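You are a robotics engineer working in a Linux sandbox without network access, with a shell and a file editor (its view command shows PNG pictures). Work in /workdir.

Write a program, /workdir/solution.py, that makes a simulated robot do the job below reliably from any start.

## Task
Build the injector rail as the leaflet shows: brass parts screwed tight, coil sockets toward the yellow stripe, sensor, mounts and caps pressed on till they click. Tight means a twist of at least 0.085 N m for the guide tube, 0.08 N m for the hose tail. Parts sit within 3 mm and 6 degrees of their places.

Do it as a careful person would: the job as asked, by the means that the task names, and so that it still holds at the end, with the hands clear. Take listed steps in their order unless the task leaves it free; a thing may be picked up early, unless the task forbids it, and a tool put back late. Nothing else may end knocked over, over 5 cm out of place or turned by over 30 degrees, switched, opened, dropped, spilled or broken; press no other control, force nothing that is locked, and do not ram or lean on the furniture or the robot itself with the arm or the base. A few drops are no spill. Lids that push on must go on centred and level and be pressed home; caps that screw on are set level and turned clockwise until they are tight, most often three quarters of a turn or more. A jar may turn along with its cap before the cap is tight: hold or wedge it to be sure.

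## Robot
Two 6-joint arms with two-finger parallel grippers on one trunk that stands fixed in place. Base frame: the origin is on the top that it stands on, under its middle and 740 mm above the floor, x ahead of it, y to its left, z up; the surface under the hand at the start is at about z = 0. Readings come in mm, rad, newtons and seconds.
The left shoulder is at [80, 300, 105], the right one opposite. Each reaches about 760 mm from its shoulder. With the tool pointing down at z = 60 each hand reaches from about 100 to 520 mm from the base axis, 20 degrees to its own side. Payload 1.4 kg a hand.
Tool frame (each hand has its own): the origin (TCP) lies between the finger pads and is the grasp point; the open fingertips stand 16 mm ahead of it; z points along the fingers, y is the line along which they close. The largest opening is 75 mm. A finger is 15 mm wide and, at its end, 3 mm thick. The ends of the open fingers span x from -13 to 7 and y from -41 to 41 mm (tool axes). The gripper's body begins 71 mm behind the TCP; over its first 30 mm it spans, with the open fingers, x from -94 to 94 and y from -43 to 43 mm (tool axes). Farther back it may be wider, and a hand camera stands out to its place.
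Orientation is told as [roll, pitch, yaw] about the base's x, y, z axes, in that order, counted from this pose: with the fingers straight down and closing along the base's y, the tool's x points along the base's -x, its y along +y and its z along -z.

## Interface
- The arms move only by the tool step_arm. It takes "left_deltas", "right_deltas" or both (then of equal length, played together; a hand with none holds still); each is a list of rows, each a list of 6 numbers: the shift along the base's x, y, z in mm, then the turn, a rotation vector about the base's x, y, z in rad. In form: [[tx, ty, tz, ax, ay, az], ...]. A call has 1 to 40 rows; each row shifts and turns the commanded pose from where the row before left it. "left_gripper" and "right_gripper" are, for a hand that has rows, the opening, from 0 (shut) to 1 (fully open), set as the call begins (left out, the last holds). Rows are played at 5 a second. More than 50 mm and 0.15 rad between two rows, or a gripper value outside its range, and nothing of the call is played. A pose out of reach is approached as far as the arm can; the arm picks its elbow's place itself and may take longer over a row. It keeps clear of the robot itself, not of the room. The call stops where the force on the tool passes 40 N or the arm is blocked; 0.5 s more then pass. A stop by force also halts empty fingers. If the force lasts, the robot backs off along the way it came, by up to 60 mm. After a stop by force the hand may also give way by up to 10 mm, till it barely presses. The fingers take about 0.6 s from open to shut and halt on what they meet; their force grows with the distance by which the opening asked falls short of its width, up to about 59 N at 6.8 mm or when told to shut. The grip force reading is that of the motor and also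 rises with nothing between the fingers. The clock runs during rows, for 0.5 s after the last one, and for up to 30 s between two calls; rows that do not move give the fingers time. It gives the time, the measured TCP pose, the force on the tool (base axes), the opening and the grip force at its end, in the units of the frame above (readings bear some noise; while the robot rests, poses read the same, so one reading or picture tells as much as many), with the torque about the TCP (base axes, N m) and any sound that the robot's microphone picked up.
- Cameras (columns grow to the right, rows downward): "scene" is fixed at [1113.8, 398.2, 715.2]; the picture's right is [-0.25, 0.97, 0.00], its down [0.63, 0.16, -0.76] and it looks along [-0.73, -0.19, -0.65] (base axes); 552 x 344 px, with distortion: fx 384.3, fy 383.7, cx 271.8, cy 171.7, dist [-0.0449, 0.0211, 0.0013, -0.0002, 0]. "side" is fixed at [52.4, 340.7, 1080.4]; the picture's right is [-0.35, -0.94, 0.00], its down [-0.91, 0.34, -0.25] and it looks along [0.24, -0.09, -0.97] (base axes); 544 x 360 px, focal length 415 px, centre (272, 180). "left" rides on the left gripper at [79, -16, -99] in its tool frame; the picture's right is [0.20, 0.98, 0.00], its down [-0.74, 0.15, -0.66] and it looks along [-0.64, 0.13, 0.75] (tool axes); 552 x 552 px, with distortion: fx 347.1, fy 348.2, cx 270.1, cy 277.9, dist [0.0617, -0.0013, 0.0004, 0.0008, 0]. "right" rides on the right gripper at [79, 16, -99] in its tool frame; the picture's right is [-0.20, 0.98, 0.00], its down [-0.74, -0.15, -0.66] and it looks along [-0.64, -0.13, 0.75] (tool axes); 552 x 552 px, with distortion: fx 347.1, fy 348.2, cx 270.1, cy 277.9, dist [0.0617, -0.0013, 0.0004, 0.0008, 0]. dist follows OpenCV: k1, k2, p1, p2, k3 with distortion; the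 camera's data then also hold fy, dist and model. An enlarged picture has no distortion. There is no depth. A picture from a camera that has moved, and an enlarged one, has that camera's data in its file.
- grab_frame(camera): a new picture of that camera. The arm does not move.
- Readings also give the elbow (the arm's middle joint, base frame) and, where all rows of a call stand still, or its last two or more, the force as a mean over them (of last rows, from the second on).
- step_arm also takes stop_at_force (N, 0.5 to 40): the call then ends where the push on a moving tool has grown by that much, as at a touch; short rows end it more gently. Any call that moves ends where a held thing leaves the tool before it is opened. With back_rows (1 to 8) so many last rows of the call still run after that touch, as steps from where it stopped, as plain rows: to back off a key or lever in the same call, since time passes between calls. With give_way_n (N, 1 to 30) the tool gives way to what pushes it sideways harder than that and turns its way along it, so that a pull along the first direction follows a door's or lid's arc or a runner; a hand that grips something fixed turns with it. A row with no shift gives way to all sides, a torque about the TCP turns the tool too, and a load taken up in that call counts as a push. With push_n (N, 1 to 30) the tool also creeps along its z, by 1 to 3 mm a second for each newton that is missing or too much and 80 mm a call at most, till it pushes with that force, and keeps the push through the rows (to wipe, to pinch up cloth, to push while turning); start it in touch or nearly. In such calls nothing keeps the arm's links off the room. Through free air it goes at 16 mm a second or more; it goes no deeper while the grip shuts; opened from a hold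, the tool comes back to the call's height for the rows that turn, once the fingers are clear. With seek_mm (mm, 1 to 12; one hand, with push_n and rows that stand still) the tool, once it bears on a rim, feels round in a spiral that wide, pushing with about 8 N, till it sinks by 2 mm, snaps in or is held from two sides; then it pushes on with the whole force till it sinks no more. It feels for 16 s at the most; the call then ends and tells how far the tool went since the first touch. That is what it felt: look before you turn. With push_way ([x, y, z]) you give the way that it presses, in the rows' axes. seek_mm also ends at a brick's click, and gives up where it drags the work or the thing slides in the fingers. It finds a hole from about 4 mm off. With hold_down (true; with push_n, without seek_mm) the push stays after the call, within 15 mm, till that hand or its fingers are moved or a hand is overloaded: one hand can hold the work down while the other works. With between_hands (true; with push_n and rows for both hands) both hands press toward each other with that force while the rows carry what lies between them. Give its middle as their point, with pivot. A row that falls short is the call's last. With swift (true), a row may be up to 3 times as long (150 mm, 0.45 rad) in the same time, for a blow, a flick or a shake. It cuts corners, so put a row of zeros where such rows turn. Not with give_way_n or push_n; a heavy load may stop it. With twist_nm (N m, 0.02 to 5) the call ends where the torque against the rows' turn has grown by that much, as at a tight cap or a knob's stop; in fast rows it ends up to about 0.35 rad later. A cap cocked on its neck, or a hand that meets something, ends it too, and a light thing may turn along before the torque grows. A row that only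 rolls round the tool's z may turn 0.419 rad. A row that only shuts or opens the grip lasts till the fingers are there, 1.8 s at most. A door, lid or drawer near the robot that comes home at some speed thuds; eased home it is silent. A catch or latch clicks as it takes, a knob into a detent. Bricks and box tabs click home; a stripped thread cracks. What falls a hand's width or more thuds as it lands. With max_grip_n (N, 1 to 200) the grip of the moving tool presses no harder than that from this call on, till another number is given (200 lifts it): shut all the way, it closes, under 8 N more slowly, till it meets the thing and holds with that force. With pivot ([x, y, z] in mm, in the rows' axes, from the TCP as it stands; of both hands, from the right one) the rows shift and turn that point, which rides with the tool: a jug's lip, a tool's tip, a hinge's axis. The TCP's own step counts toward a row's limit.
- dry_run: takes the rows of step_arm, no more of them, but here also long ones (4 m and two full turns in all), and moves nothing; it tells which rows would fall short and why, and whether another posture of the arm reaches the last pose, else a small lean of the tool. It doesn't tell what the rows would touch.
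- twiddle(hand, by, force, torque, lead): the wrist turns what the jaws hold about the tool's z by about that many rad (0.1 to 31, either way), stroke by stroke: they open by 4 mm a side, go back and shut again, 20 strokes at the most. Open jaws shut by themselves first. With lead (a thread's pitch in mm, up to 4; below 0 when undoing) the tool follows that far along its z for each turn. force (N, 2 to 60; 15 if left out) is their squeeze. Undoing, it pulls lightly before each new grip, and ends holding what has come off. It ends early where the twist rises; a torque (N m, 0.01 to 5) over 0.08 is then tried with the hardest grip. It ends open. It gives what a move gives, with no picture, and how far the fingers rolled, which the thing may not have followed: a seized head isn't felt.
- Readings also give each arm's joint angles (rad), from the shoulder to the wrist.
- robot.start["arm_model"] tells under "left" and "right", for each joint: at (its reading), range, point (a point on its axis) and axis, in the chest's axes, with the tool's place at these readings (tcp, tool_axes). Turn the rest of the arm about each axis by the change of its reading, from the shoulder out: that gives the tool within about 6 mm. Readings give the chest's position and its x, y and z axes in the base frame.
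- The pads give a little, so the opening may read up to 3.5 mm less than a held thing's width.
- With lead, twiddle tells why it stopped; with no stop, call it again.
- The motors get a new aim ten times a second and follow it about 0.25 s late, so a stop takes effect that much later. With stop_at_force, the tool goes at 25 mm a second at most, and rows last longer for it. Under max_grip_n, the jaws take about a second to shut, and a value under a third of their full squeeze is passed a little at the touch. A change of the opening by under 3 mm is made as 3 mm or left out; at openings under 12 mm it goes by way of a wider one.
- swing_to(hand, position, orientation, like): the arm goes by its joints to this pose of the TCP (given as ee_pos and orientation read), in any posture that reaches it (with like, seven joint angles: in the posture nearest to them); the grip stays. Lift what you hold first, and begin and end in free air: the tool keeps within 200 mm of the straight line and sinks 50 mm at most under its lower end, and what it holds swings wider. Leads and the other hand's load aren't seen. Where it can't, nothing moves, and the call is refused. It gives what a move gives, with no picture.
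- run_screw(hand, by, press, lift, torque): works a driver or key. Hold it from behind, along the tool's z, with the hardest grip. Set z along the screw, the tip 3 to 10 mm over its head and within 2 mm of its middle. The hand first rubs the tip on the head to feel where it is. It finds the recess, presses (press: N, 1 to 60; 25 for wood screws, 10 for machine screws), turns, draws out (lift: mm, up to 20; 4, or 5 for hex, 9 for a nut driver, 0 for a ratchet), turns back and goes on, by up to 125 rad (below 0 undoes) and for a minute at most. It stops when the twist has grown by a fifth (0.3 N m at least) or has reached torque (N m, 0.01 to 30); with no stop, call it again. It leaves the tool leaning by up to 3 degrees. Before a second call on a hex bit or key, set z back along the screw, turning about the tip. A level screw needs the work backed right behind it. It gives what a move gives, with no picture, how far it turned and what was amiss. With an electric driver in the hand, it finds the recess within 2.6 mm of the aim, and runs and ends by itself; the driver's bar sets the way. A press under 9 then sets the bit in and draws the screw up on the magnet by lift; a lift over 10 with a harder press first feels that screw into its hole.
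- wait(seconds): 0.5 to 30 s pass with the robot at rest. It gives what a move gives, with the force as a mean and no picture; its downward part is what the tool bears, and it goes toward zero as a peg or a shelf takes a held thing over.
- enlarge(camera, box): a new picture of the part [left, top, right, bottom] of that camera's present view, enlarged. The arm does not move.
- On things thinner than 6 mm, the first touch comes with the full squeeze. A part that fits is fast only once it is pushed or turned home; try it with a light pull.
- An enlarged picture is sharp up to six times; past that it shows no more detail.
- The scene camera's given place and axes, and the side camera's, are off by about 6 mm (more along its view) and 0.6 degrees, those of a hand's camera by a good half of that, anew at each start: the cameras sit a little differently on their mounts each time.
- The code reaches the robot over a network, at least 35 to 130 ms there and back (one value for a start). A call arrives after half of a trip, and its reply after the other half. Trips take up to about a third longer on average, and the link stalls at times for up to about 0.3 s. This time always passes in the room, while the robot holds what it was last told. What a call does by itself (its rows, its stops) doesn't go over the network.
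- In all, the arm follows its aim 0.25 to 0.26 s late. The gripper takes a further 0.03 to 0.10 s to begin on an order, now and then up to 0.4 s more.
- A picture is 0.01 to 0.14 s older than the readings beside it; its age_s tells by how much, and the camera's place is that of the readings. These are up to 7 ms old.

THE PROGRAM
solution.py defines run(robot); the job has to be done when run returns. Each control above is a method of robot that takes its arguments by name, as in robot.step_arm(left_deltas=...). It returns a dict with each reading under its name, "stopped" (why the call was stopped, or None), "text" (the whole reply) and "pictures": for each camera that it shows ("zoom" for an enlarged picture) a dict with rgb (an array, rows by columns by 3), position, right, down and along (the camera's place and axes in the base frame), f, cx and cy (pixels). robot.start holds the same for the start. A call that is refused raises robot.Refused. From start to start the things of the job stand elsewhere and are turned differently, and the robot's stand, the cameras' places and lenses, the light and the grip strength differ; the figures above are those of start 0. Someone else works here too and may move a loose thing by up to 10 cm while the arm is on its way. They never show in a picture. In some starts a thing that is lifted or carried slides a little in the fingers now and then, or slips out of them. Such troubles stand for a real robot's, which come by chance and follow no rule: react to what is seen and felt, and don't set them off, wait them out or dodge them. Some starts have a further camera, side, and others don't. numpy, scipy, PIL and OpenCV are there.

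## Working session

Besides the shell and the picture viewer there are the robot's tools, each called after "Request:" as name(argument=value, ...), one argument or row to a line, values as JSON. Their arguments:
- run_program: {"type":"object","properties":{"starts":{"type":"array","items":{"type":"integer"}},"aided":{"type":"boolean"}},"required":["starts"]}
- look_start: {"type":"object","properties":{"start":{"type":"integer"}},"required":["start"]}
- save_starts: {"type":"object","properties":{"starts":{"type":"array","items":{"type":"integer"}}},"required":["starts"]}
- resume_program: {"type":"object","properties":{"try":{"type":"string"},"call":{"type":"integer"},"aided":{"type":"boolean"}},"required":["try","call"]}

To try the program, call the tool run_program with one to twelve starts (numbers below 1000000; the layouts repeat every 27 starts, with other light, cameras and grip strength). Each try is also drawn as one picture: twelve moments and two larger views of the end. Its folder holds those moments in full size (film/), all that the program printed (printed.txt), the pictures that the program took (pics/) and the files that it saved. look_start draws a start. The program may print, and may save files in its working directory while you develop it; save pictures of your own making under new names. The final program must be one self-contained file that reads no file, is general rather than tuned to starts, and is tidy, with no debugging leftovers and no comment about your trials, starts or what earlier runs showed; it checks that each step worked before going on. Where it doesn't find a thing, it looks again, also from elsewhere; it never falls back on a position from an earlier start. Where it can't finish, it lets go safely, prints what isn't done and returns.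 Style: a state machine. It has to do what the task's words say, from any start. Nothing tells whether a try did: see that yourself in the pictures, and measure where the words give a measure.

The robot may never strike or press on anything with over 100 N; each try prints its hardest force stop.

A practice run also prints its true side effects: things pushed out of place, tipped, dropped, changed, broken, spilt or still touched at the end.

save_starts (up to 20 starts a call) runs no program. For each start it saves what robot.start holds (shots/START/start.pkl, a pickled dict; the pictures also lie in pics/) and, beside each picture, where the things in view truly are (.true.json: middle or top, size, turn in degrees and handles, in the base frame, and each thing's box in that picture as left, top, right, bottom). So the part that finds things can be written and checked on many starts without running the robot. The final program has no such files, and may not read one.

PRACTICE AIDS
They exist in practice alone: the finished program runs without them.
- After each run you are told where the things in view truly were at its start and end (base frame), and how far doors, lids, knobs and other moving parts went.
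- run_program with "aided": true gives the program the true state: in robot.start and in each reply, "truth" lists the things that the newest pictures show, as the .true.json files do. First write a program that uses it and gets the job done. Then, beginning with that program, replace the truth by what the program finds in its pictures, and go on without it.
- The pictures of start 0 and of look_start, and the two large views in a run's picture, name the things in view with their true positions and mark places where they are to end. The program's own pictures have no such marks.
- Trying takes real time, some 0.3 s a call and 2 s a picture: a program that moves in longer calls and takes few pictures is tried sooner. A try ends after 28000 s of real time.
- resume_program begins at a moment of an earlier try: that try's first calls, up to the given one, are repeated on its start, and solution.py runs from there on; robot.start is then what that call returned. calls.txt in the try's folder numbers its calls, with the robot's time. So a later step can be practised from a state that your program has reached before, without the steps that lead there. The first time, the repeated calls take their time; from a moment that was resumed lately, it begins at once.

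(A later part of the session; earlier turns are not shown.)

```bash
cd /workdir && cat src/i_eyes.py src/g_bench.py
```

```text
# ------------------------------------------------------------------- looking

BLANKET = block(np.eye(4), (-900, 900), (-900, 900), (0, 30))
SURVEY_SWINGS = {"left": np.arange(-1.0, 1.9, 0.4), "right": np.arange(1.0, -1.1, -0.4)}
HELD_SPREAD = spread((1.0, 0.5, 0.8), (0.7, 1.5, 1.0))
SLIPPED_SPREAD = spread((4.0, 0.7, 5.0), (1.0, 12.0, 2.0))


def survey_posture(hand, swing):
    """Like the park posture it keeps the hand higher than a leaflet, so it can be taken before anything is known."""
    return np.array([swing, -0.2, 1.42, 1.49, -0.45 * SIDE[hand], 1.57 * SIDE[hand]])


def park_posture(hand):
    return np.array([0.5 * SIDE[hand], -0.45, 1.38, 1.47, 0, 0])


class Eyes:
    """Takes the hand cameras where they can see, and measures things in their pictures."""

    def __init__(self, bench):
        self.bench, self.calibration = bench, bench.calibration

    def try_travel(self, arm, q, width=None, load=()):
        space = Space(arm, self.bench.blocks(arm) + [BLANKET], max(arm.width, width or 0), load)
        route = None if q is None else space.route(arm.q, q)
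        if route:
            arm.parked = False
            arm.follow(route, width)
        return bool(route)

    def travel(self, arm, q, width=None, load=()):
        if not self.try_travel(arm, q, width, load):
            raise Trouble("no clear way for the arm")

    def view(self, arm, picture, masked=True):
        view = View(picture, arm.hand, arm.read_q, arm.width, arm.table)
        if masked:
            view.hide_hand(self.calibration.mount(arm.hand), 4)
        view.camera = self.calibration.camera(view)
        return view

    def zoom(self, arm, point, span, masked=True):
        """An enlarged view of a ball around a point."""
        lens = arm.robot.start["pictures"][arm.hand]
        place = apply(inv(arm.pose @ self.calibration.mount(arm.hand)), point)
        size = np.array(lens["rgb"].shape[1::-1])
        half = int(np.clip(span * lens["f"] / place[2], size[0] / 11, size.min() / 2))
        centre = np.clip(place[:2] / place[2] * lens["f"] + [lens["cx"], lens["cy"]], half, size - half).astype(int)
        return self.view(arm, arm.picture([int(x) for x in (*(centre - half), *(centre + half))]), masked)

    def look(self, arm, others=()):
        """A view of the bench, and the rail's fit in it if it shows. others: (model, pose) of more things."""
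        view = self.view(arm, arm.picture())
        things = [(model, inv(view.camera) @ T) for model, T in [*self.bench.fitted(), *others]]
        fit = sight_rail(view, self.calibration, things)
        return self.bench.prepare(view), fit

    def viewpoints(self, arm, point, ranges):
        """Postures that show a point in the free half of the picture: (posture, angle from above, range)."""
        blocks, mount = self.bench.blocks(arm), self.calibration.mount(arm.hand)
        space, tall = Space(arm, blocks + [BLANKET], arm.width), self.bench.tall_blocks(arm)
        out = math.atan2(*(point - arm.shoulder)[1::-1])
        for tilt, lean, roll, distance in itertools.product((-20, -5, 10, 25, 40), (0, 22, -22, 44, -44),
                                                            (0, 35, -35, 70, -70, 105, -105), ranges):
            R = rz(out) @ ry(-tilt * DEG) @ rx(lean * DEG) @ rz(roll * DEG) @ DOWN
            ray = R @ mount[:3, :3] @ [0, -0.33, 0.944]
            q = arm.solve(pose(R, point - ray * distance - R @ mount[:3, 3]), 0.08) if ray[2] < -0.5 else None
            sight = point - np.outer(np.arange(30, distance, 20), ray)
            if q is not None and distances(tall, sight).min() > 15 and space.room(q) > 18:
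                yield q, math.acos(-ray[2]), distance

    def go_to_see(self, arm, point, used):
        """Takes the camera near a point, a little aslant from above, unlike the postures in a list; adds to that."""
        def cost(option):
            q, slant, distance = option
            sameness = sum(max(0.0, 1 - norm(q - other)) for other in used)
            return abs(slant - 32 * DEG) * 4 + distance / 120 + norm(q - arm.q) / 2 + sameness * 6
        for ranges in ((210, 270), (340, 420, 500)):
            for q, _, _ in sorted(self.viewpoints(arm, point, ranges), key=cost)[:3]:
                if self.try_travel(arm, q):
                    used.append(q)
                    return True
        return False

    def survey(self, arm):
        """Views of the table all around an arm, from high up."""
        shots, swings = [], SURVEY_SWINGS[arm.hand]
        for swing in swings if abs(arm.q[0] - swings[0]) < abs(arm.q[0] - swings[-1]) else swings[::-1]:
            q = survey_posture(arm.hand, swing)
            if not self.calibration.x.any():
                arm.parked = False
                arm.follow([arm.q, q], 0)
            elif not self.try_travel(arm, q, 0):
                continue
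            shots.append((arm.picture(), arm.read_q, arm.width))
        shots = shots or [(arm.picture(), arm.read_q, arm.width)]
        if arm.table is None:
            arm.table = table_colour([picture for picture, _, _ in shots])
        views = [View(picture, arm.hand, q, width, arm.table) for picture, q, width in shots]
        for view in views:
            view.hide_hand(self.calibration.mount(arm.hand), 6)
        return views

    def calibrate(self, arm, count=9):
        """Looks at the rail from postures that differ much, and from others if it shows too seldom. Gives the views."""
        views, fits = [], 0
        for end, ranges in ((70, (200, 290, 380)), (30, (290, 380)), (10, (250, 330, 420))):
            options = [q for y in (-end, end) for q, _, _ in self.viewpoints(arm, np.array([0, y, 20]), ranges)]
            chosen = [arm.q]
            while options and len(chosen) <= count:
                chosen.append(max(options, key=lambda q: min(norm((q - c) * [1, 1, 1, 1, 1, 0.6]) for c in chosen)))
            todo = chosen[1:]
            while todo:
                q = todo.pop(int(np.argmin([norm(q - arm.q) for q in todo])))
                if self.try_travel(arm, q):
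                    view, fit = self.look(arm)
                    views.append(view)
                    fits += fit is not None
            arm.calibrated = fits >= 4
            if arm.calibrated:
                break
        return views

    def loose_part(self, arm, part):
        """Looks closely at where a part should be, and notes what is there. Gives that if it is of the same kind."""
        view = self.zoom(arm, part.centre, 52)
        others = [(model, inv(view.camera) @ T) for model, T in self.bench.fixtures()]
        found = recognise(view, part, self.bench.guises(part.kind.paint), others)
        self.bench.forget(part)
        if found:
            found.setbacks = part.setbacks
            self.bench.enter(found)
        return found if found and found.kind is part.kind else None

    def held_part(self, arm, kind, held, view=None):
        """Measures a part's pose in the tool's frame, from where it should be; None if it isn't seen there."""
        if view is None:
            view = self.zoom(arm, apply(arm.pose @ held, (0, 0, kind.length / 2)), 36, masked=False)
        view.valid, to_camera, A = view.inside, inv(self.calibration.mount(arm.hand)), adjoint(inv(held))
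        hand = [(Model([("unsure", corners) for corners in hand_solids(grip_width(kind, held))], spacing=500), to_camera)]
        fits = [Fit(view, kind.model, to_camera @ held, A @ covariance @ A.T, reach * view.f / 130, hand)
                for covariance, reach in ((HELD_SPREAD, 2.0), (SLIPPED_SPREAD, 7.0))]
        fit = fits[1] if fits[1].support > fits[0].support + 0.08 else fits[0]
        return inv(to_camera) @ fit.pose if fit.support > 0.35 else None

    def seated_part(self, arm, slot):
        """Measures the pose of the part in a slot from where the hand is; None if it isn't seen there."""
        view, rail = self.look(arm)
        camera = view.camera if rail is None else inv(rail.pose)
        if slot.kind in (COIL, PLUNGER):
            view = self.zoom(arm, apply(slot.pose, (0, 0, 15)), 45)
        things = [(model, inv(camera) @ T) for model, T in self.bench.fixtures([slot])]
        yaws = range(0, 60, 12) if slot.fastening == "screw" else range(-24, 25, 12) if slot.kind is COIL else [0]
        reach = view.f / norm(slot.pose[:3, 3] - camera[:3, 3])
        guesses = [inv(camera) @ slot.pose @ pose(rz(yaw * DEG), (0, 0, z)) for z in range(0, 12, 2) for yaw in yaws]
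        fits = [Fit(view, slot.kind.model, T, spread((0.6, 0.6, 2), (2, 2, 8)), 2 * reach, things)
                for T in sorted(guesses, key=lambda T: agreement(view, slot.kind.model, T, things))[-3:]]
        fit = max(fits, key=lambda fit: fit.support)
        return camera @ fit.pose if fit.support > 0.45 and fit.length > 12 else None


# --------------------------------------------------------------------- bench

BENCH_HALF_WIDTH, BENCH_DEPTH = 520.0, (-350.0, 450.0)
FLOORS = {"brass": 0.1, "blue": 0.12, "green": 0.1, "orange": 0.04, "black": 0.25, "steel": 0.012}
LEAST_SCORE = {"brass": 0.4, "blue": 0.4, "green": 0.35, "orange": 0.35, "black": 0.45, "steel": 0.3}


class Bench:
    """What is known to be where, in the rail's frame."""

    def __init__(self, calibration, arms):
        self.calibration, self.arms = calibration, arms
        self.slots, self.parts, self.leaflet = assembly(), [], None
        self.failed_poses, self.barred_poses, self.dismissed, self.fallen = [], [], [], set()

    def is_barred(self, T):
        return any(likeness(T, other) > 0.7 for other in self.barred_poses)

    def fitted(self, without=()):
        return [(slot.kind.model, slot.seen) for slot in self.slots if slot.filled and slot not in without]

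    def fixtures(self, without=()):
        return [(RAIL, np.eye(4)), (HOLDER, np.eye(4)), *self.fitted(without)]

    def robot_blocks(self):
        stand = self.calibration.stand()
        uprights = MAST + [(*arm_base(hand)[:2], 48, 140) for hand in HANDS]
        return [block(stand, (x, x), (y, y), (0, top), radius) for x, y, radius, top in uprights]

    def parked_balls(self, arm):
        q = park_posture(arm.hand)
        balls = np.concatenate([link_balls(q, arm.hand), [(*apply(forward(q, arm.hand), (-20, 0, -70)), 110)]])
        return np.column_stack([apply(arm.base, balls[:, :3]), balls[:, 3]])

    def tall_blocks(self, arm):
        """The robot with its other arm parked, the leaflet with a berth round its top, and the neighbours' benches."""
        blocks = self.robot_blocks()
        for other in self.arms:
            if other is not arm:
                blocks += [pillar(x, y, r, z + r, z - r) for x, y, z, r in self.parked_balls(other)]
        if self.leaflet is None:
            blocks.append(block(np.eye(4), (170, 500), (-330, 330), (0, 280)))
        else:
            sheet = self.leaflet @ pose(ry(28 * DEG))
            blocks += [block(sheet, (2, 18), (-214, 214), (0, 200)), block(sheet, (-10, 30), (-226, 226), (200, 318))]
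            blocks.append(block(self.leaflet, (90, 200), (-150, 150), (0, 160)))
        for side in (1, -1):
            beyond = sorted((side * BENCH_HALF_WIDTH, side * 1200))
            blocks += [block(np.eye(4), (-150, 0), beyond, (0, 90)), block(np.eye(4), (0, 500), beyond, (0, 290))]
        return blocks

    def blocks(self, arm, without=()):
        things = self.fixtures(without) + [(part.kind.model, part.pose) for part in self.parts if part not in without]
        return self.tall_blocks(arm) + [b for model, T in things for b in blocks_of(model, T)]

    def prepare(self, view):
        """Gives a view its camera's pose, and marks where it shows the open table."""
        view.camera = self.calibration.camera(view)
        things = [(RAIL, np.eye(4)), *self.fitted()] + ([] if self.leaflet is None else [(LEAFLET, self.leaflet)])
        solids = [apply(T, corners) for model, T in things for corners in model.corners]
        for T, half, radius in self.robot_blocks():
            solids.append(apply(inv(T), rod("", radius, -half[2], half[2], sides=12)[1]))
        view.open = view.valid & ~view.cover(solids, inv(view.camera), round(view.f / 170))
        return view

    def find_leaflet(self, views):
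        self.leaflet = None
        place = Plan([self.prepare(view) for view in views]).leaflet()
        if place is not None:
            turns = np.arange(-4.5, 5, 1.5) * DEG
            for steps in ((range(-11, 20, 3), [0], turns), ((-3, 0, 3), range(-180, 181, 3), turns[2:-2]),
                          (range(-4, 5, 2), range(-6, 7, 2), turns / 3)):
                place = max((place @ flat(*step) for step in itertools.product(*steps)),
                            key=lambda T: leaflet_fit(views, T))
            self.leaflet = place @ shift(-4)

    def guises(self, paint):
        """The kinds and stances in which loose parts of some paint may still be found."""
        return [(kind, stance) for kind in KINDS for stance in kind.stances
                if kind.paint == paint and (stance not in kind.rare or kind in self.fallen)
                and any(slot.kind is kind and not slot.filled for slot in self.slots)]

    def within_reach(self, point):
        behind_leaflet = self.leaflet is not None and abs(apply(inv(self.leaflet), point) - (260, 0, 0)).max() < 215
        return (abs(point[1]) < BENCH_HALF_WIDTH - 15 and BENCH_DEPTH[0] < point[0] < BENCH_DEPTH[1] and not behind_leaflet
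                and apply(inv(self.calibration.stand()), point)[0] > -50
                and min(norm(point - arm.shoulder) for arm in self.arms) < 820)

    def lookouts(self):
        """Places all over the bench, so that close views of them show all of it."""
        points = np.array([(x, y, 10.0) for x in range(-260, 401, 150) for y in range(-425, 426, 170)])
        room = distances(self.tall_blocks(self.arms[0]), points)
        return [point for point in points[room > 10] if self.within_reach(point)]

    def detect(self, views):
        """The parts that some views show."""
        plan, found = Plan(views), []
        for paint, floor in FLOORS.items():
            points = [np.array([x, y, 0.0]) for x, y in plan.peaks(paint, floor)] if self.guises(paint) else []
            points = [point for point in points if self.within_reach(point) and not (
                paint in ("steel", "black") and distances(blocks_of(HOLDER, np.eye(4)), point[None])[0] < 5)]
            doubtful = [part for part in found if part.kind is CAP and part.score < 0.7]
            free = (point for point in points if all(
                norm(part.centre[:2] - point[:2]) > part.kind.radius + 11 for part in found if part not in doubtful))
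            for point in itertools.islice(free, 45):
                part = identify(views, point, self.guises(paint))
                if part and part.score > LEAST_SCORE[paint]:
                    rivals = [other for other in found if overlap(part, other)]
                    if all(other in doubtful and outranks(part, other) for other in rivals):
                        found = [other for other in found if other not in rivals] + [part]
        return found

    def update(self, views):
        """Takes in what some views show: parts that have come, moved or gone."""
        found = self.detect(views)
        for known in list(self.parts):
            guises = [guise for guise in self.guises(known.kind.paint) if guise[0] is known.kind]
            if not guises:
                self.forget(known)
            elif not any(part.kind is known.kind and overlap(known, part) for part in found):
                again = identify(views, known.place[:3, 3], guises)
                if again and again.score < 0.45 * known.score and again.seen_from < known.seen_from + 130:
                    self.forget(known)
        for part in found:
            if all(outranks(part, known) for known in self.parts if overlap(known, part)):
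                self.enter(part)

    def enter(self, part):
        """Notes a part in place of those that were thought to be there."""
        mistakes = sum(other.kind is part.kind and norm(other.centre - part.centre) < 16 for other in self.dismissed)
        part.setbacks = max(part.setbacks, 2 * mistakes)
        for known in self.parts:
            if overlap(known, part):
                self.forget(known)
                part.setbacks = max(part.setbacks, known.setbacks * (known.kind is part.kind))
        self.parts.append(part)

    def forget(self, part):
        self.parts = [other for other in self.parts if other is not part]

    def free_spots(self, arms, toward, without):
        """A few places on the table with room around them, in easy reach of some arms, the best first."""
        points = np.array([(x, y, 2.0) for x in range(-240, 241, 20) for y in range(-420, 421, 20)])
        plates = [block(arm.base @ shift(*arm_base(arm.hand)[:2]), (-40, 40), (-105, 105), (0, 4)) for arm in self.arms]
        room = distances(self.blocks(arms[0], without), points)
        score = np.minimum(room, 85) - np.linalg.norm(points[:, :2] - toward[:2], axis=1) / 14
        score -= np.maximum(150 - distances(self.tall_blocks(arms[0]), points + 140 * UP), 0) * 0.5
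        score[(room < 35) | (distances(plates, points) < 30)] = -np.inf
        for arm in arms:
            reach = np.linalg.norm(points[:, :2] - arm.shoulder[:2], axis=1)
            score -= np.maximum(np.abs(reach - 310) - 70, 0) * 0.7
        spots = []
        while len(spots) < 7 and score.max() > -100:
            spots.append(points[score.argmax(), :2])
            score[np.linalg.norm(points[:, :2] - spots[-1], axis=1) < 75] = -np.inf
        return spots


def outranks(new, old):
    """Whether a new sighting counts for more than another at its place. A plunger in the shade may pass for a cap."""
    if new.kind is old.kind:
        return new.seen_from < old.seen_from + 130
    return new.score - 0.12 * (new.kind is CAP) > old.score - 0.12 * (old.kind is CAP)


def overlap(a, b):
    """Whether two parts would stand in each other's room."""
    if norm(a.centre[:2] - b.centre[:2]) > 55:
        return False
    a, b = sorted((a, b), key=lambda part: part.kind.length)
    room = distances(blocks_of(b.kind.model, b.pose), np.array([(*a.centre[:2], b.centre[2])]))[0]
    return room < a.kind.radius + (3 if a.kind is PLUNGER and b.kind is not PLUNGER else -3)
```

```bash
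cd /workdir && cat src/f_arm.py src/e_room.py src/b_parts.py; cat dev/nudge.py dev/mock2.py
```

```text
# ---------------------------------------------------------------------- arms

FULL_WIDTH = 75.0
GIVE = 1.3  # mm by which the arm yields to a newton
STIFFNESS = np.array([80, 80, 80, 15, 15, 15.0])  # N m for a radian, of each joint
STRAIGHT_ELBOW = 0.75  # below this angle the readings may stray by more than the calibration can follow
HELD_UP = 9.5  # mm above its aim, from which on the hand must be resting on something; more when far out


class Trouble(Exception):
    """A step did not work out."""


class Arm:
    """Moves one arm. Poses and postures are true ones, as far as the calibration knows them."""

    def __init__(self, robot, hand, calibration):
        self.robot, self.hand, self.calibration = robot, hand, calibration
        self.reading = robot.start
        self.command = read_pose(self.reading, hand)
        self.table = None
        self.awake = self.calibrated = self.parked = self.snapped = False

    @property
    def read_q(self):
        q = inverse(read_pose(self.reading, self.hand), self.hand)
        if joint_room(q) > -0.1:
            return q
        j, s = self.reading[self.hand + "_joint angles"], SIDE[self.hand]
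        return np.array([-s * j[0], j[1], j[3], j[4], s * (j[5] - math.pi / 2), s * j[6]])

    @property
    def q(self):
        return self.read_q + self.calibration.joint_error(self.hand, self.read_q)

    @property
    def base(self):
        return self.calibration.base(self.hand)

    @property
    def shoulder(self):
        return apply(self.base, arm_base(self.hand))

    @property
    def pose(self):
        return self.base @ forward(self.q, self.hand)

    @property
    def width(self):
        return self.reading[self.hand + "_gripper_width"]

    def to_read(self, q):
        return q - self.calibration.joint_error(self.hand, q)

    def room_at(self, q):
        return -1.0 if q is None else min(joint_room(self.to_read(q)), joint_room(q) + 0.03)

    def solve(self, T, margin=0.05):
        q = inverse(inv(self.base) @ T, self.hand)
        return q if self.room_at(q) > margin else None

    def aim(self, q):
        return forward(np.clip(self.to_read(q), JOINT_LOW + 0.012, JOINT_HIGH - 0.012), self.hand)

    def note(self, reading, trust):
        """Takes in a reply. The command is drawn toward the measured pose by some share, or more when far off."""
        self.reading = reading
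        self.snapped |= "snap" in reading["text"] or "click" in reading["text"]
        d = gap(self.command, read_pose(reading, self.hand))
        if reading.get("stopped") or "out of reach" in reading["text"]:
            trust = 1.0
        elif trust:
            trust = max(trust, 1 - 3.5 / (norm(d[:3]) + 1e-9))
        self.command = self.command @ small(trust * d)

    def rows(self, aims):
        return [[float(x) for x in (*(B - A)[:3, 3], *turn_vector(B[:3, :3] @ A[:3, :3].T))]
                for A, B in zip([self.command, *aims], aims)]

    def play(self, aims, width=None, trust=0.25, **options):
        """Plays poses, given as the readings would have them. Gives the reason for a stop, if there was one."""
        if width is not None:
            options[self.hand + "_gripper"] = float(np.clip(width / FULL_WIDTH, 0, 1))
        while aims:
            aims = [T for A, B in zip([self.command, *aims], aims) for T in between(A, B, 45, 0.145)]
            reading = self.robot.step_arm(**{self.hand + "_deltas": self.rows(aims[:40])}, **options)
            self.command, aims = aims[:40][-1], aims[40:]
            self.note(reading, trust)
            if reading.get("stopped") or aims and "would meet" in reading["text"]:
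                return reading.get("stopped") or "it would meet the robot"
        return None

    def is_allowed(self, q):
        """Asks the robot whether it would let the arm into a posture."""
        aims = [self.aim(step) for step in np.linspace(self.q, q, 7)[1:]]
        return "no clear posture" not in self.robot.dry_run(**{self.hand + "_deltas": self.rows(aims)})["text"]

    def follow(self, route, width=None):
        """Goes through some postures, gently at the start and at the end."""
        route = [self.q, *route[1:]]
        dense = [a + (b - a) * s for a, b in zip(route, route[1:]) for s in np.linspace(0, 1, 30)]
        aims = [self.aim(q) for q in dense]
        steps = [gap(A, B) for A, B in zip(aims, aims[1:])]
        rows = np.cumsum([0] + [max(norm(d[:3]) / 36, norm(d[3:]) / 0.115) + 1e-6 for d in steps])
        n = math.ceil(rows[-1]) + 1
        pace = np.cumsum([min(1.0, (i + 1) / 2, (n - i) / 2) for i in range(n)])
        at = pace / pace[-1] * rows[-1]
        postures = np.column_stack([np.interp(at, rows, column) for column in np.transpose(dense)])
        aims = [self.aim(q) for q in postures]
        stopped = self.play(aims + aims[-1:], width)
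        if stopped:
            raise Trouble("the arm was stopped: " + stopped)

    def aim_at(self, T):
        q = inverse(inv(self.base) @ T, self.hand)
        if q is None:
            raise Trouble("a pose is out of reach")
        return self.aim(q)

    def slide(self, T, step=12.0, width=None):
        """Goes straight to a pose."""
        stopped = self.play(between(self.command, self.aim_at(T), step, 0.008 * step), width)
        if stopped:
            raise Trouble("the arm was stopped: " + stopped)
        if self.pose[2, 3] > T[2, 3] + HELD_UP * max(1.0, norm(T[:3, 3] - self.shoulder) / 500):
            raise Trouble("something is in the way under the hand")

    def settle(self, T, tolerance, point=(0, 0, 12), tries=6):
        """Corrects until a point of the tool is that near to its place; along the tool twice that will do."""
        for attempt in range(tries + 1):
            miss = (apply(self.pose, point) - apply(T, point)) @ T[:3, :3]
            if norm(miss * [1, 1, 0.5]) < tolerance * (1 + 0.08 * attempt) or attempt == tries:
                return norm(miss)
            self.command = self.command @ small(0.3 * gap(self.command, read_pose(self.reading, self.hand)))
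            self.slide(T, 6)

    def push(self, force, aims=None, rows=5, **options):
        """Pushes straight down. The command then lies beyond the tool by as much as the arm yields."""
        way = (self.aim_at(shift(z=-5) @ self.pose) - self.aim_at(self.pose))[:3, 3]
        way /= norm(way)
        stopped = self.play(aims or [self.command] * rows, trust=1.0, push_n=force, push_way=way.tolist(), **options)
        borne = np.clip(-way @ self.reading[self.hand + "_contact_force"], 0, 40)
        self.command = shift(*way * GIVE * borne * (not stopped)) @ self.command
        return stopped

    def bear_down(self, q, force):
        """Aims each joint as far past the read posture q as it yields when the tool presses straight down."""
        levers = np.array([(forward(q + step, self.hand) - forward(q, self.hand))[2, 3] for step in np.eye(6) * 1e-3])
        aim = forward(q - force * levers / STIFFNESS, self.hand)
        return self.play([*between(self.command, aim, 8, 0.05), aim], trust=0.0)

    def grip(self, width):
        self.play([self.command], width, 0.0)

    def rise(self, height, width=None):
        """Goes straight up, by less where the arm's reach ends."""
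        for share in (1.0, 0.6, 0.3):
            T = shift(z=height * share) @ self.pose
            if self.solve(T, 0) is not None:
                self.slide(T, 10, width)
                self.settle(T, 4.0, tries=2)
                break

    def picture(self, box=None):
        if box is None:
            return self.robot.grab_frame(camera=self.hand)["pictures"][self.hand]
        return self.robot.enlarge(camera=self.hand, box=box)["pictures"]["zoom"]


# ----------------------------------------------------------------- obstacles

def block(T, x, y, z, radius=0.0):
    """An obstacle: a box in the frame T, grown sideways by a radius."""
    low, high = np.array([x, y, z], float).T
    return inv(T @ pose(p=(low + high) / 2)), (high - low) / 2, radius


def pillar(x, y, radius, top, bottom=0.0):
    return block(np.eye(4), (x, x), (y, y), (bottom, top), radius)


def blocks_of(model, T):
    """Obstacles that stand for a model's solids."""
    blocks = []
    for corners, centre, half in zip(model.corners, model.centres, (np.ptp(c, axis=0) / 2 for c in model.corners)):
        if half[2] > 0.5:
            radius = half[:2].max() if len(corners) > 8 else 0.0
            half = half * [0, 0, 1] if radius else half
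            blocks.append(block(T, *zip(centre - half, centre + half), radius))
    return blocks


def distances(blocks, points):
    """Each point's distance from the nearest of some obstacles."""
    if not blocks:
        return np.full(len(points), np.inf)
    T, half, radius = (np.array(column) for column in zip(*blocks))
    d = np.abs(points @ T[:, :3, :3].transpose(0, 2, 1) + T[:, None, :3, 3]) - half[:, None]
    side = (np.hypot(np.maximum(d[..., 0], 0), np.maximum(d[..., 1], 0))
            + np.minimum(np.maximum(d[..., 0], d[..., 1]), 0) - radius[:, None])
    outside = np.hypot(np.maximum(side, 0), np.maximum(d[..., 2], 0))
    return (outside + np.minimum(np.maximum(side, d[..., 2]), 0)).min(0)


def finger_balls():
    sections = [(16, -4.8, 2.5, 2), (9, -11, 3.4, 3), (2, -17.5, 4.3, 3), (-5, -24, 5.1, 4), (-12, -30, 6, 4),
                (-22, -39, 10, 4), (-32, -48, 14, 4), (-43, -66, 18, 5), (-49, -88, 21, 6), (-64, -93, 22, 6)]
    return np.array([(x, y, z, 0) for z, back, thick, n in sections
                     for x in np.linspace(back, 4.8, n) for y in (0, thick)])


FINGER_BALLS = finger_balls()
PALM_BALLS = np.array([(x, y, -68, 12) for x in np.linspace(-82, -6, 4) for y in np.linspace(-37, 37, 4)]
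                      + [(-44, 0, z, 32) for z in (-100, -135, -166)] + [(-80, 0, -92, 18)]
                      + [(-10, 0, -112, 12)])
CAMERA_BALLS = np.array([(80, -16, -102, 17), (84, -17, -116, 21),
                         (10, -7, -113, 11), (30, -10, -113, 11), (50, -13, -113, 11)])


def tool_balls(hand, width):
    """Balls (x, y, z, radius) that stand for the hand, in the tool frame."""
    finger = FINGER_BALLS + [0, width / 2, 0, 0]
    return np.concatenate([finger, finger * [1, -1, 1, 1], PALM_BALLS, CAMERA_BALLS * [1, SIDE[hand], 1, 1]])


def link_balls(q, hand):
    """Balls that stand for the arm between the shoulder and the hand."""
    shoulder, elbow, pitch, yaw = (np.array(p) for p in skeleton(q, hand)[0])
    motor = yaw - 55 * rz(q[0]) @ ry(q[1] + q[2] + q[3])[:, 0]
    centres = [*np.linspace(shoulder, elbow, 6)[1:], *np.linspace(elbow, pitch, 6)[1:], motor]
    return np.column_stack([centres, [40] * 5 + [45] * 4 + [40, 36]])


def load_balls(kind, held):
    """Balls that stand for a part at a pose in the tool frame."""
    model = kind.model
    radii = [max(np.ptp(corners, axis=0)) / 2 for corners in model.corners]
    return np.column_stack([apply(held, model.centres), radii])


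GUARD_BALLS = np.array([(-3, 15, -12, 19), (-8, -14, 0, 20), (-35, -2, -66, 48), (-54, -2, -136, 48), (81, -17, -118, 32),
                        (-6, 32, -68, 21), (-6, -26, -63, 25), (-78, 38, -61, 13), (-78, -34, -66, 20)], float)
MAST = [(0, 0, 30, 1200), (0, 0, 55, 45)]
MAST_BLOCKS = [pillar(*upright) for upright in MAST]


def guard_room(q, hand):
    """How far the arm is from where the robot stops it to spare its foot, its upper link or the mast."""
    joints, T = skeleton(q, hand)
    points, foot = apply(T, GUARD_BALLS[:, :3] * [1, SIDE[hand], 1]), arm_base(hand) + [6, 0, -61]
    rooms = [(joints[3] - arm_base(hand)) @ rz(q[0])[:, 0] - 60]
    if q[2] > 1.6:
        for a, b, radius in ((*np.array(joints[:2]), 42), (foot - [0, 74, 0], foot + [0, 74, 0], 31)):
            along = np.clip((points - a) @ (b - a) / norm(b - a) ** 2, 0, 1)
            rooms.append((np.linalg.norm(points - a - np.outer(along, b - a), axis=1) - GUARD_BALLS[:, 3]).min() - radius)
    if q[0] * SIDE[hand] < -0.8:
        links = link_balls(q, hand)
        rooms.append((distances(MAST_BLOCKS, points) - GUARD_BALLS[:, 3]).min() - 2)
        rooms.append((distances(MAST_BLOCKS, links[:, :3]) - links[:, 3]).min() - 24)
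    return min(rooms)


class Space:
    """What one arm, with a given opening and load, has to keep clear of."""

    def __init__(self, arm, blocks, width, load=()):
        self.hand, self.base, self.to_read, self.blocks = arm.hand, arm.base, arm.to_read, blocks
        self.balls = np.concatenate([tool_balls(arm.hand, width), np.reshape(load, (-1, 4))])
        self.centres = np.array([inv(T)[:3, 3] for T, _, _ in blocks])
        self.radii = np.array([norm(half) + radius for _, half, radius in blocks])

    def near(self, point, reach):
        close = np.linalg.norm(self.centres - point, axis=1) < self.radii + reach
        return [self.blocks[i] for i in np.flatnonzero(close)]

    def room(self, q, floor=None):
        """The least clearance in this posture, up to 40 mm. Where the table's height is given, the tips may touch it."""
        T, links = self.base @ forward(q, self.hand), link_balls(q, self.hand)
        links[:, :3] = apply(self.base, links[:, :3])
        points, radii = apply(T, self.balls[:, :3]), self.balls[:, 3]
        above = points[:, 2] - radii
        if floor is not None:
            above = above[self.balls[:, 2] < -20] - floor
        own = guard_room(self.to_read(q), self.hand) - 2
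        hand = distances(self.near(apply(T, (-15, 0, -70)), 175), points) - radii
        arm = distances(self.near(links[7, :3], 260), links[3:, :3]) - links[3:, 3]
        return min(40.0, above.min(), hand.min(), arm.min(), own)

    def is_clear(self, route, margin, ends):
        """Whether a route keeps the margin; near the ends, given as (place, room), it needs no more than they have."""
        for a, b in zip(route, route[1:]):
            n = math.ceil(np.abs((b - a) * [500, 500, 450, 260, 190, 110]).sum() / 14) + 1
            for share in sorted(np.linspace(0, 1, n + 1), key=lambda s: abs(s - 0.5)):
                q = a + (b - a) * share
                tcp = forward(q, self.hand)[:3, 3]
                if self.room(q) < min(margin, *(room + 0.25 * norm(tcp - place) for place, room in ends)):
                    return False
        return True

    def raised(self, q, height):
        """A posture like q with the hand that much higher, tilted outward where the wrist needs it."""
        T = forward(q, self.hand)
        for tilt in np.arange(0, 50, 7) * DEG:
            for back in (0, 0.6):
                R = rz(q[0]) @ ry(-tilt) @ rz(-q[0]) @ T[:3, :3]
                up = inverse(pose(R, T[:3, 3] + rz(q[0]) @ [-back * height, 0, height]), self.hand)
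                if joint_room(up) > 0.04:
                    return up
        return q

    def arches(self, start, goal):
        """Routes from start to goal that go higher and higher."""
        yield [start, goal]
        low = [forward(q, self.hand)[2, 3] for q in (start, goal)]
        for level in (65, 90, 115, 140, 170, 210):
            a, b = (self.raised(q, max(0.0, level - z)) for q, z in zip((start, goal), low))
            yield [start, a, b, goal]
            yield [start, a, self.raised((a + b) / 2, 45), b, goal]
        a, b = (self.raised(q, max(0.0, 130 - z)) for q, z in zip((start, goal), low))
        for high in ((-0.3, 1.65, 1.45), (-0.6, 1.8, 1.45)):
            folded = [np.array([q[0], *high, 0, q[5]]) for q in (start, goal)]
            yield [start, a, *folded, b, goal]
            yield [start, *folded, goal]

    def detour(self, start, goal, margin, ends):
        """A route through random postures, grown from both ends."""
        trees, random = ([[start]], [[goal]]), np.random.default_rng(0)
        for _ in range(400):
            tree = trees[random.integers(2)]
            q = np.clip(tree[random.integers(len(tree))][-1] + random.normal(0, 0.4, 6) * random.random(),
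                        JOINT_LOW + 0.1, JOINT_HIGH - 0.1)
            if joint_room(q) > 0.05 and self.room(q) > margin:
                nearest = [min(tree, key=lambda branch: norm(branch[-1] - q)) for tree in trees]
                joined = [self.is_clear([branch[-1], q], margin, ends) for branch in nearest]
                if all(joined):
                    return nearest[0] + [q] + nearest[1][::-1]
                if any(joined):
                    trees[joined.index(True)].append(nearest[joined.index(True)] + [q])
        return None

    def route(self, start, goal):
        """Postures that lead from start to goal, as low as the things between them allow; or None."""
        ends = [(forward(q, self.hand)[:3, 3], self.room(q) - 1.5) for q in (start, goal)]
        for margin in (16, 8):
            for route in self.arches(start, goal):
                if self.is_clear(route, margin, ends):
                    return route
        return self.detour(start, goal, 8, ends) or self.detour(start, goal, 3, ends)


def nut(z0, z1):
    """The brass parts' hexagon, with a flat toward +x."""
    paint, points = rod("brass", 13.3, z0, z1, sides=6)
    return paint, np.array(points) @ rz(30 * DEG).T


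LYING = ("lying", "rolled")


class Kind:
    """A sort of part. Its frame has the origin in its foot and z along its axis.

    radius and body: the radius and the ends of the section that the fingers take; grips: the best heights on it;
    stances: how it can rest, with the tilt of its axis; rare: the stances that it has only after a fall;
    roll: how far it is rolled to one side or the other when lying; gloss: faces that may mirror the lamps.
    """

    def __init__(self, name, paint, solids, radius, body, grips, stances, rare=(), roll=0, gloss=()):
        self.name, self.paint, self.model = name, paint, Model(solids)
        self.looks = [self.model, Model([*solids, *gloss])] if gloss else [self.model]
        self.radius, self.body, self.grips, self.rare = radius, body, grips, rare
        self.length, self.skin = self.model.points[:, 2].max(), self.model.samples[:, :3]
        self.stances = {}
        for stance, tilt in stances.items():
            T = pose(ry(tilt * DEG) @ rz({"lying": roll, "rolled": -roll}.get(stance, 0) * DEG))
            self.stances[stance] = self.resting(T @ shift(z=-self.length / 2))

    def resting(self, T):
        """A pose moved up or down until the part touches the table."""
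        return shift(z=-apply(T, self.model.points)[:, 2].min()) @ T


PLUNGER = Kind("plunger", "steel",
               [lathe("steel", [(2.4, 6), (25, 6), (25.8, 5.2)]), rod("red", 5.9, 0, 2.4), hole("shine", 5.2, 25.8)],
               6, (0, 25.8), (19, 22), {"upright": 0, "lying": 90, "inverted": 180})
TUBE = Kind("guide tube", "brass",
            [nut(0, 11.8), lathe("brass", [(11.8, 8.5), (38.8, 8.5), (40.2, 7.1)]),
             lathe("brass", [(40.2, 3.5), (47.2, 3.5), (48, 2.7)])],
            8.5, (11.8, 39.5), (30, 33), {"lying": 97.3, "upright": 0})
TAIL = Kind("hose tail", "brass", [nut(0, 14.3), lathe("brass", [(14.3, 5.3), (22, 6.3), (33, 6.3), (40, 5)])],
            6.3, (14.3, 39), (29, 32), {"lying": 104, "upright": 0})
SENSOR = Kind("sensor", "green",
              [lathe("brass", [(0, 3.3), (0.7, 4), (10.8, 4)]), rod("green", 9, 10.8, 29.3),
               rod("black", 6.5, 29.3, 37)],
              9, (10.8, 29.3), (22,), {"lying": 90, "inverted": 180, "upright": 0}, rare=("upright",))
MOUNT = Kind("mount", "blue",
             [lathe("blue", [(0, 10), (14, 10), (15, 9)]), rod("steel", 8.9, 15, 15.8), rod("steel", 2.4, 15.8, 25)],
             10, (0, 15.8), (11, 14), {"lying": 90, "upright": 0})
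COIL = Kind("coil", "orange",
            [rod("steel", 15, 0, 1.6), rod("orange", 14.9, 1.6, 25.2), rod("steel", 15, 25.2, 26.8),
             hole("orange", 8.7, 0), hole("orange", 8.7, 26.8), box("black", (12, 27), (-7.8, 7.8), (10.2, 23))],
            15, (0, 26.8), (20, 23), {"upright": 0, "lying": 90, "rolled": 90, "inverted": 180},
            rare=("lying", "rolled", "inverted"), roll=74)
CAP = Kind("cap", "black", [lathe("black", [(0, 11.5), (14, 11.5), (15, 10.5)])],
           11.5, (0, 15), (11.5, 14), {"upright": 0, "lying": 90, "inverted": 180},
           rare=("lying", "inverted"), gloss=[hole("shine", 10.5, 15), hole("shine", 11.4, 0)])
KINDS = (PLUNGER, TUBE, TAIL, SENSOR, MOUNT, COIL, CAP)


class Slot:
    """A part's place on the rail, with the height of its foot when home, set on loosely, and meeting its seat."""

    def __init__(self, kind, x, y, home, rest, entry, fastening=None):
        self.kind, self.rest, self.entry, self.fastening = kind, rest, entry, fastening
        self.pose = self.seen = pose(rz(math.pi), (x, y, home))
        self.filled = self.fast = self.done = False
        self.effort = self.misses = self.searches = self.presses = self.firm_presses = 0
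        self.viewpoints, self.unseen, self.worked_by = [], [], []


def assembly():
    """The slots, in the leaflet's order."""
    plungers = [Slot(PLUNGER, SEAT_X, y, 38, 38, 45) for y in SEAT_YS]
    tubes = [Slot(TUBE, SEAT_X, y, 38, 42, 64, "screw") for y in SEAT_YS]
    fittings = [Slot(MOUNT, PEG_X, y, 26, 27.5, 34, "press") for y in (-END_Y, END_Y)]
    fittings += [Slot(SENSOR, SEAT_X, -END_Y, 40, 42, 50, "press"), Slot(TAIL, SEAT_X, END_Y, 38, 42, 45, "screw")]
    coils = [Slot(COIL, SEAT_X, y, 50, 50, 86) for y in SEAT_YS]
    caps = [Slot(CAP, SEAT_X, y, 78, 79.5, 86, "press") for y in SEAT_YS]
    return plungers + tubes + fittings + coils + caps



# ---- far part practice: the real flow, but only for the parts at given places
_FAR={3:[(PLUNGER,(33,-343))],7:[(SENSOR,(-249,-170))]}
def _practice(job):
    B=job.bench;state=job.start
    while state!=job.choose_slot: state=state()
    lay=3 if job.arms[0].shoulder[0]>200 else 7
    for kind,xy in _FAR[lay]:
        job.slot=next(s for s in B.slots if s.kind is kind);job.inspect(np.array([*xy,10.]))
        others=[p.centre for p in B.parts if p.kind is kind and norm(p.centre[:2]-xy)>30 and p.score>.45];state=job.find
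        while state not in(job.align,job.finish) and job.slot.effort<75:
            for p in B.parts:
                if p.kind is kind and (any(norm(p.centre-c)<20 for c in others) or p.centre[0]<-60 or p.centre[1]>0): p.setbacks=9
            try: state=state()
            except Exception as e: print('T',e);job.put_back();job.back_off();state=job.find
        _print(kind.name,state.__name__,'effort',job.slot.effort,'t',_T[0])
def _setup(job):
    if 'truth' in job.robot.start: job.run=lambda:_practice(job)
"""Kinematic smoke test of the job logic: perfect arms, vision replaced by the map."""
import sys;_args=sys.argv[1:];sys.argv=sys.argv[:1]
exec(open('/workdir/dev/plan1.py').read().split("if __name__")[0])
import traceback
class Mock:
    class Refused(Exception): pass
    def __init__(s,start): s.start=start;s.T={h:read_pose(start,h) for h in HANDS};s.w={h:75. for h in HANDS};s.t=0;s.n=0;s.job=None
    def reading(s,text='',stopped=None):
        r={'text':text,'stopped':stopped,'t':s.t}
        for h in HANDS:
            M=s.T[h][:3,:3]@DOWN
            r.update({h+'_ee_pos':s.T[h][:3,3].copy(),h+'_orientation':[math.atan2(M[2,1],M[2,2]),-math.asin(M[2,0]),math.atan2(M[1,0],M[0,0])],h+'_gripper_width':s.w[h],h+'_contact_force':np.zeros(3),h+'_gripper_force':20})
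        return r
    def dry_run(s,**k): return {'text':''}
    def step_arm(s,**k):
        s.n+=1;j=s.job;text=''
        for h in HANDS:
            rows=k.get(h+'_deltas')
            if rows is None: continue
            assert 1<=len(rows)<=40
            if h+'_gripper' in k:
                s.w[h]=75*k[h+'_gripper']
                if s.w[h]==0 and j.slot and s.state in('pick','screw','turn_coil'): s.w[h]=(grip_width(j.part.kind,j.held) if s.state=='pick' else 2*j.slot.kind.radius)-1
            for r in rows:
                assert norm(r[:3])<=50 and norm(r[3:])<=.15
                s.T[h]=pose(turn(r[3:])@s.T[h][:3,:3],s.T[h][:3,3]+r[:3]);s.t+=.2
                if joint_room(inverse(s.T[h],h))<-.02: print('   beyond limits',s.state,inverse(s.T[h],h))
            if 'push_n' in k and s.state=='insert': s.T[h][:3,3]+=np.array(k['push_way'])*(j.foot()[2]-j.slot.rest)
            if 'push_n' in k and s.state=='press': text='heard: snap'
        s.t+=.6
        return s.reading(text)
_det=Space.detour
def _d(self,a,b,*x):
    r=_det(self,a,b,*x);print('   detour',self.hand,a,b,r and len(r),'%.0f %.0f'%(self.room(a),self.room(b)));return r
Space.detour=_d
def mock(s,verbose=False):
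    rng=np.random.default_rng(s);keys=sorted(pickle.load(open('/workdir/dev/benches.pkl','rb')));key=s if s<1000 else keys[rng.integers(len(keys))]
    B,_=bench_of(key);r=Mock(start_of(0));j=r.job=Job(r)
    j.calibration.x,j.calibration.P=B.calibration.x,B.calibration.P;j.bench.leaflet=B.leaflet
    need={k:sum(x.kind is k for x in B.slots) for k in KINDS}
    true=[p for k in KINDS for p in sorted([p for p in B.parts if p.kind is k],key=lambda p:-p.score)[:need[k]]];j.bench.parts=list(true)
    if s>=1000:
        j.bench.parts=[]
        for slot in B.slots:
            k=slot.kind
            while True:
                st='upright' if k in(PLUNGER,COIL,CAP) and rng.random()>.08 else 'lying'
                p=Part(k,st,flat(rng.uniform(-250,280),rng.uniform(-100,440) if k in(TUBE,COIL) else rng.uniform(-440,60),rng.uniform(-3.14,3.14)))
                pts=apply(p.pose,k.skin)
                if (distances(j.bench.blocks(j.arms[0]),pts).min()>7 and j.bench.within_reach(p.centre) and apply(inv(B.leaflet),p.centre)[0]<-35+99*(abs(apply(inv(B.leaflet),p.centre)[1])>250)
                    and min(norm((p.centre-a.shoulder)[:2]) for a in j.arms)<680 and apply(inv(j.calibration.stand()),p.centre)[0]>60): break
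            j.bench.parts.append(p)
    for a in j.arms: a.table=np.ones(3)*128
    globals()['displacement']=lambda v,p:np.zeros(3);j.eyes.zoom=lambda *a,**k:None
    E=j.eyes;E.look=lambda arm,o=():(None,None);E.loose_part=lambda arm,p:(p if p.score!=0.42 else j.bench.forget(p));E.held_part=lambda arm,k,h,v=None:h
    E.seated_part=lambda arm,slot:slot.pose@pose(rz(.1*(slot.kind is COIL and slot.effort<4)))
    forgot=[];f0=j.bench.forget
    def forget(p): f0(p);forgot[:]=[p]
    j.bench.forget=forget
    j.bench.update=lambda v:None;j.bench.prepare=lambda v:v
    def survey(arm):
        j.eyes.travel(arm,survey_posture(arm.hand,0.),0);return []
    E.survey=survey
    def calibrate(arm): arm.calibrated=True;return []
    E.calibrate=calibrate
    def start():
        for arm in j.arms: arm.follow([arm.q,np.array([arm.q[0],-0.1,1.45,1.45,0,0])],0)
        j.arms[1].follow([j.arms[1].q,park_posture('right')]);j.arms[1].parked=True;j.arms[0].calibrated=j.arms[0].awake=True;return j.choose_slot
    state=start;t0=time.time();hist=[];told=[];j.reviewed=True
    while state:
        r.state=state.__name__;hist.append(r.state)
        if verbose: print(r.state,j.slot and j.slot.kind.name)
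        try: state=state()
        except Trouble as e:
            t=(r.state,j.slot and j.slot.kind.name,'Trouble:',str(e),j.part and (j.part.stance,str(j.part.centre.round()),'r%d'%min(norm((j.part.centre-a.shoulder)[:2]) for a in j.arms)));state=j.put_back
            if t not in told: print('  ',s,*t);told.append(t)
        if state==j.search:
            print('  ',s,'SEARCH',j.slot.kind.name,[(p.stance,p.centre.round(),p.setbacks) for p in j.bench.parts if p.kind is j.slot.kind]);j.slot.effort=99;j.slot.done=j.slot.filled=True;j.slot.lost=True;state=j.choose_slot
    print(s,'L%d'%(key%27),'rakes %d'%hist.count('draw_nearer'),''.join('.#'[x.done and not hasattr(x,'lost')] for x in j.bench.slots),'robot %ds calls %d picks %d cpu %ds'%(r.t,r.n,hist.count('pick'),time.time()-t0),'right' if j.arms[1].calibrated else '',flush=True)
_fy=Job.free_yaws
def _f(self,z,w,*a):
    r=_fy(self,z,w,*a);lean=math.acos(-self.slant[2,2])/DEG
    if lean>1: print("   lean",self.slot.kind.name,self.slot.pose[1,3],self.arm.hand,round(lean),len(r),"sweep %.1f"%widest_sweep(list(r))[1])
    return r
Job.free_yaws=_f
_nu=Planner.nudge
def _n(self):
    t=time.time();r=_nu(self);p=self.part;B=self.bench
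    print('   nudge',p.kind.name,p.stance,p.centre.round(),'r',[round(norm((p.centre-a.shoulder)[:2])) for a in self.arms],'leaf',apply(inv(B.leaflet),p.centre)[:2].round(),'base',apply(inv(B.calibration.stand()),p.centre)[:2].round(),'gap %d'%distances(B.blocks(self.arms[0],[p]),apply(p.pose,p.kind.skin)).min(),r and (r[0].hand,r[2].round()),'%ds'%(time.time()-t),flush=True);return r
Planner.nudge=_n
Space.detour=_det
for s in _args: mock(int(s))
```

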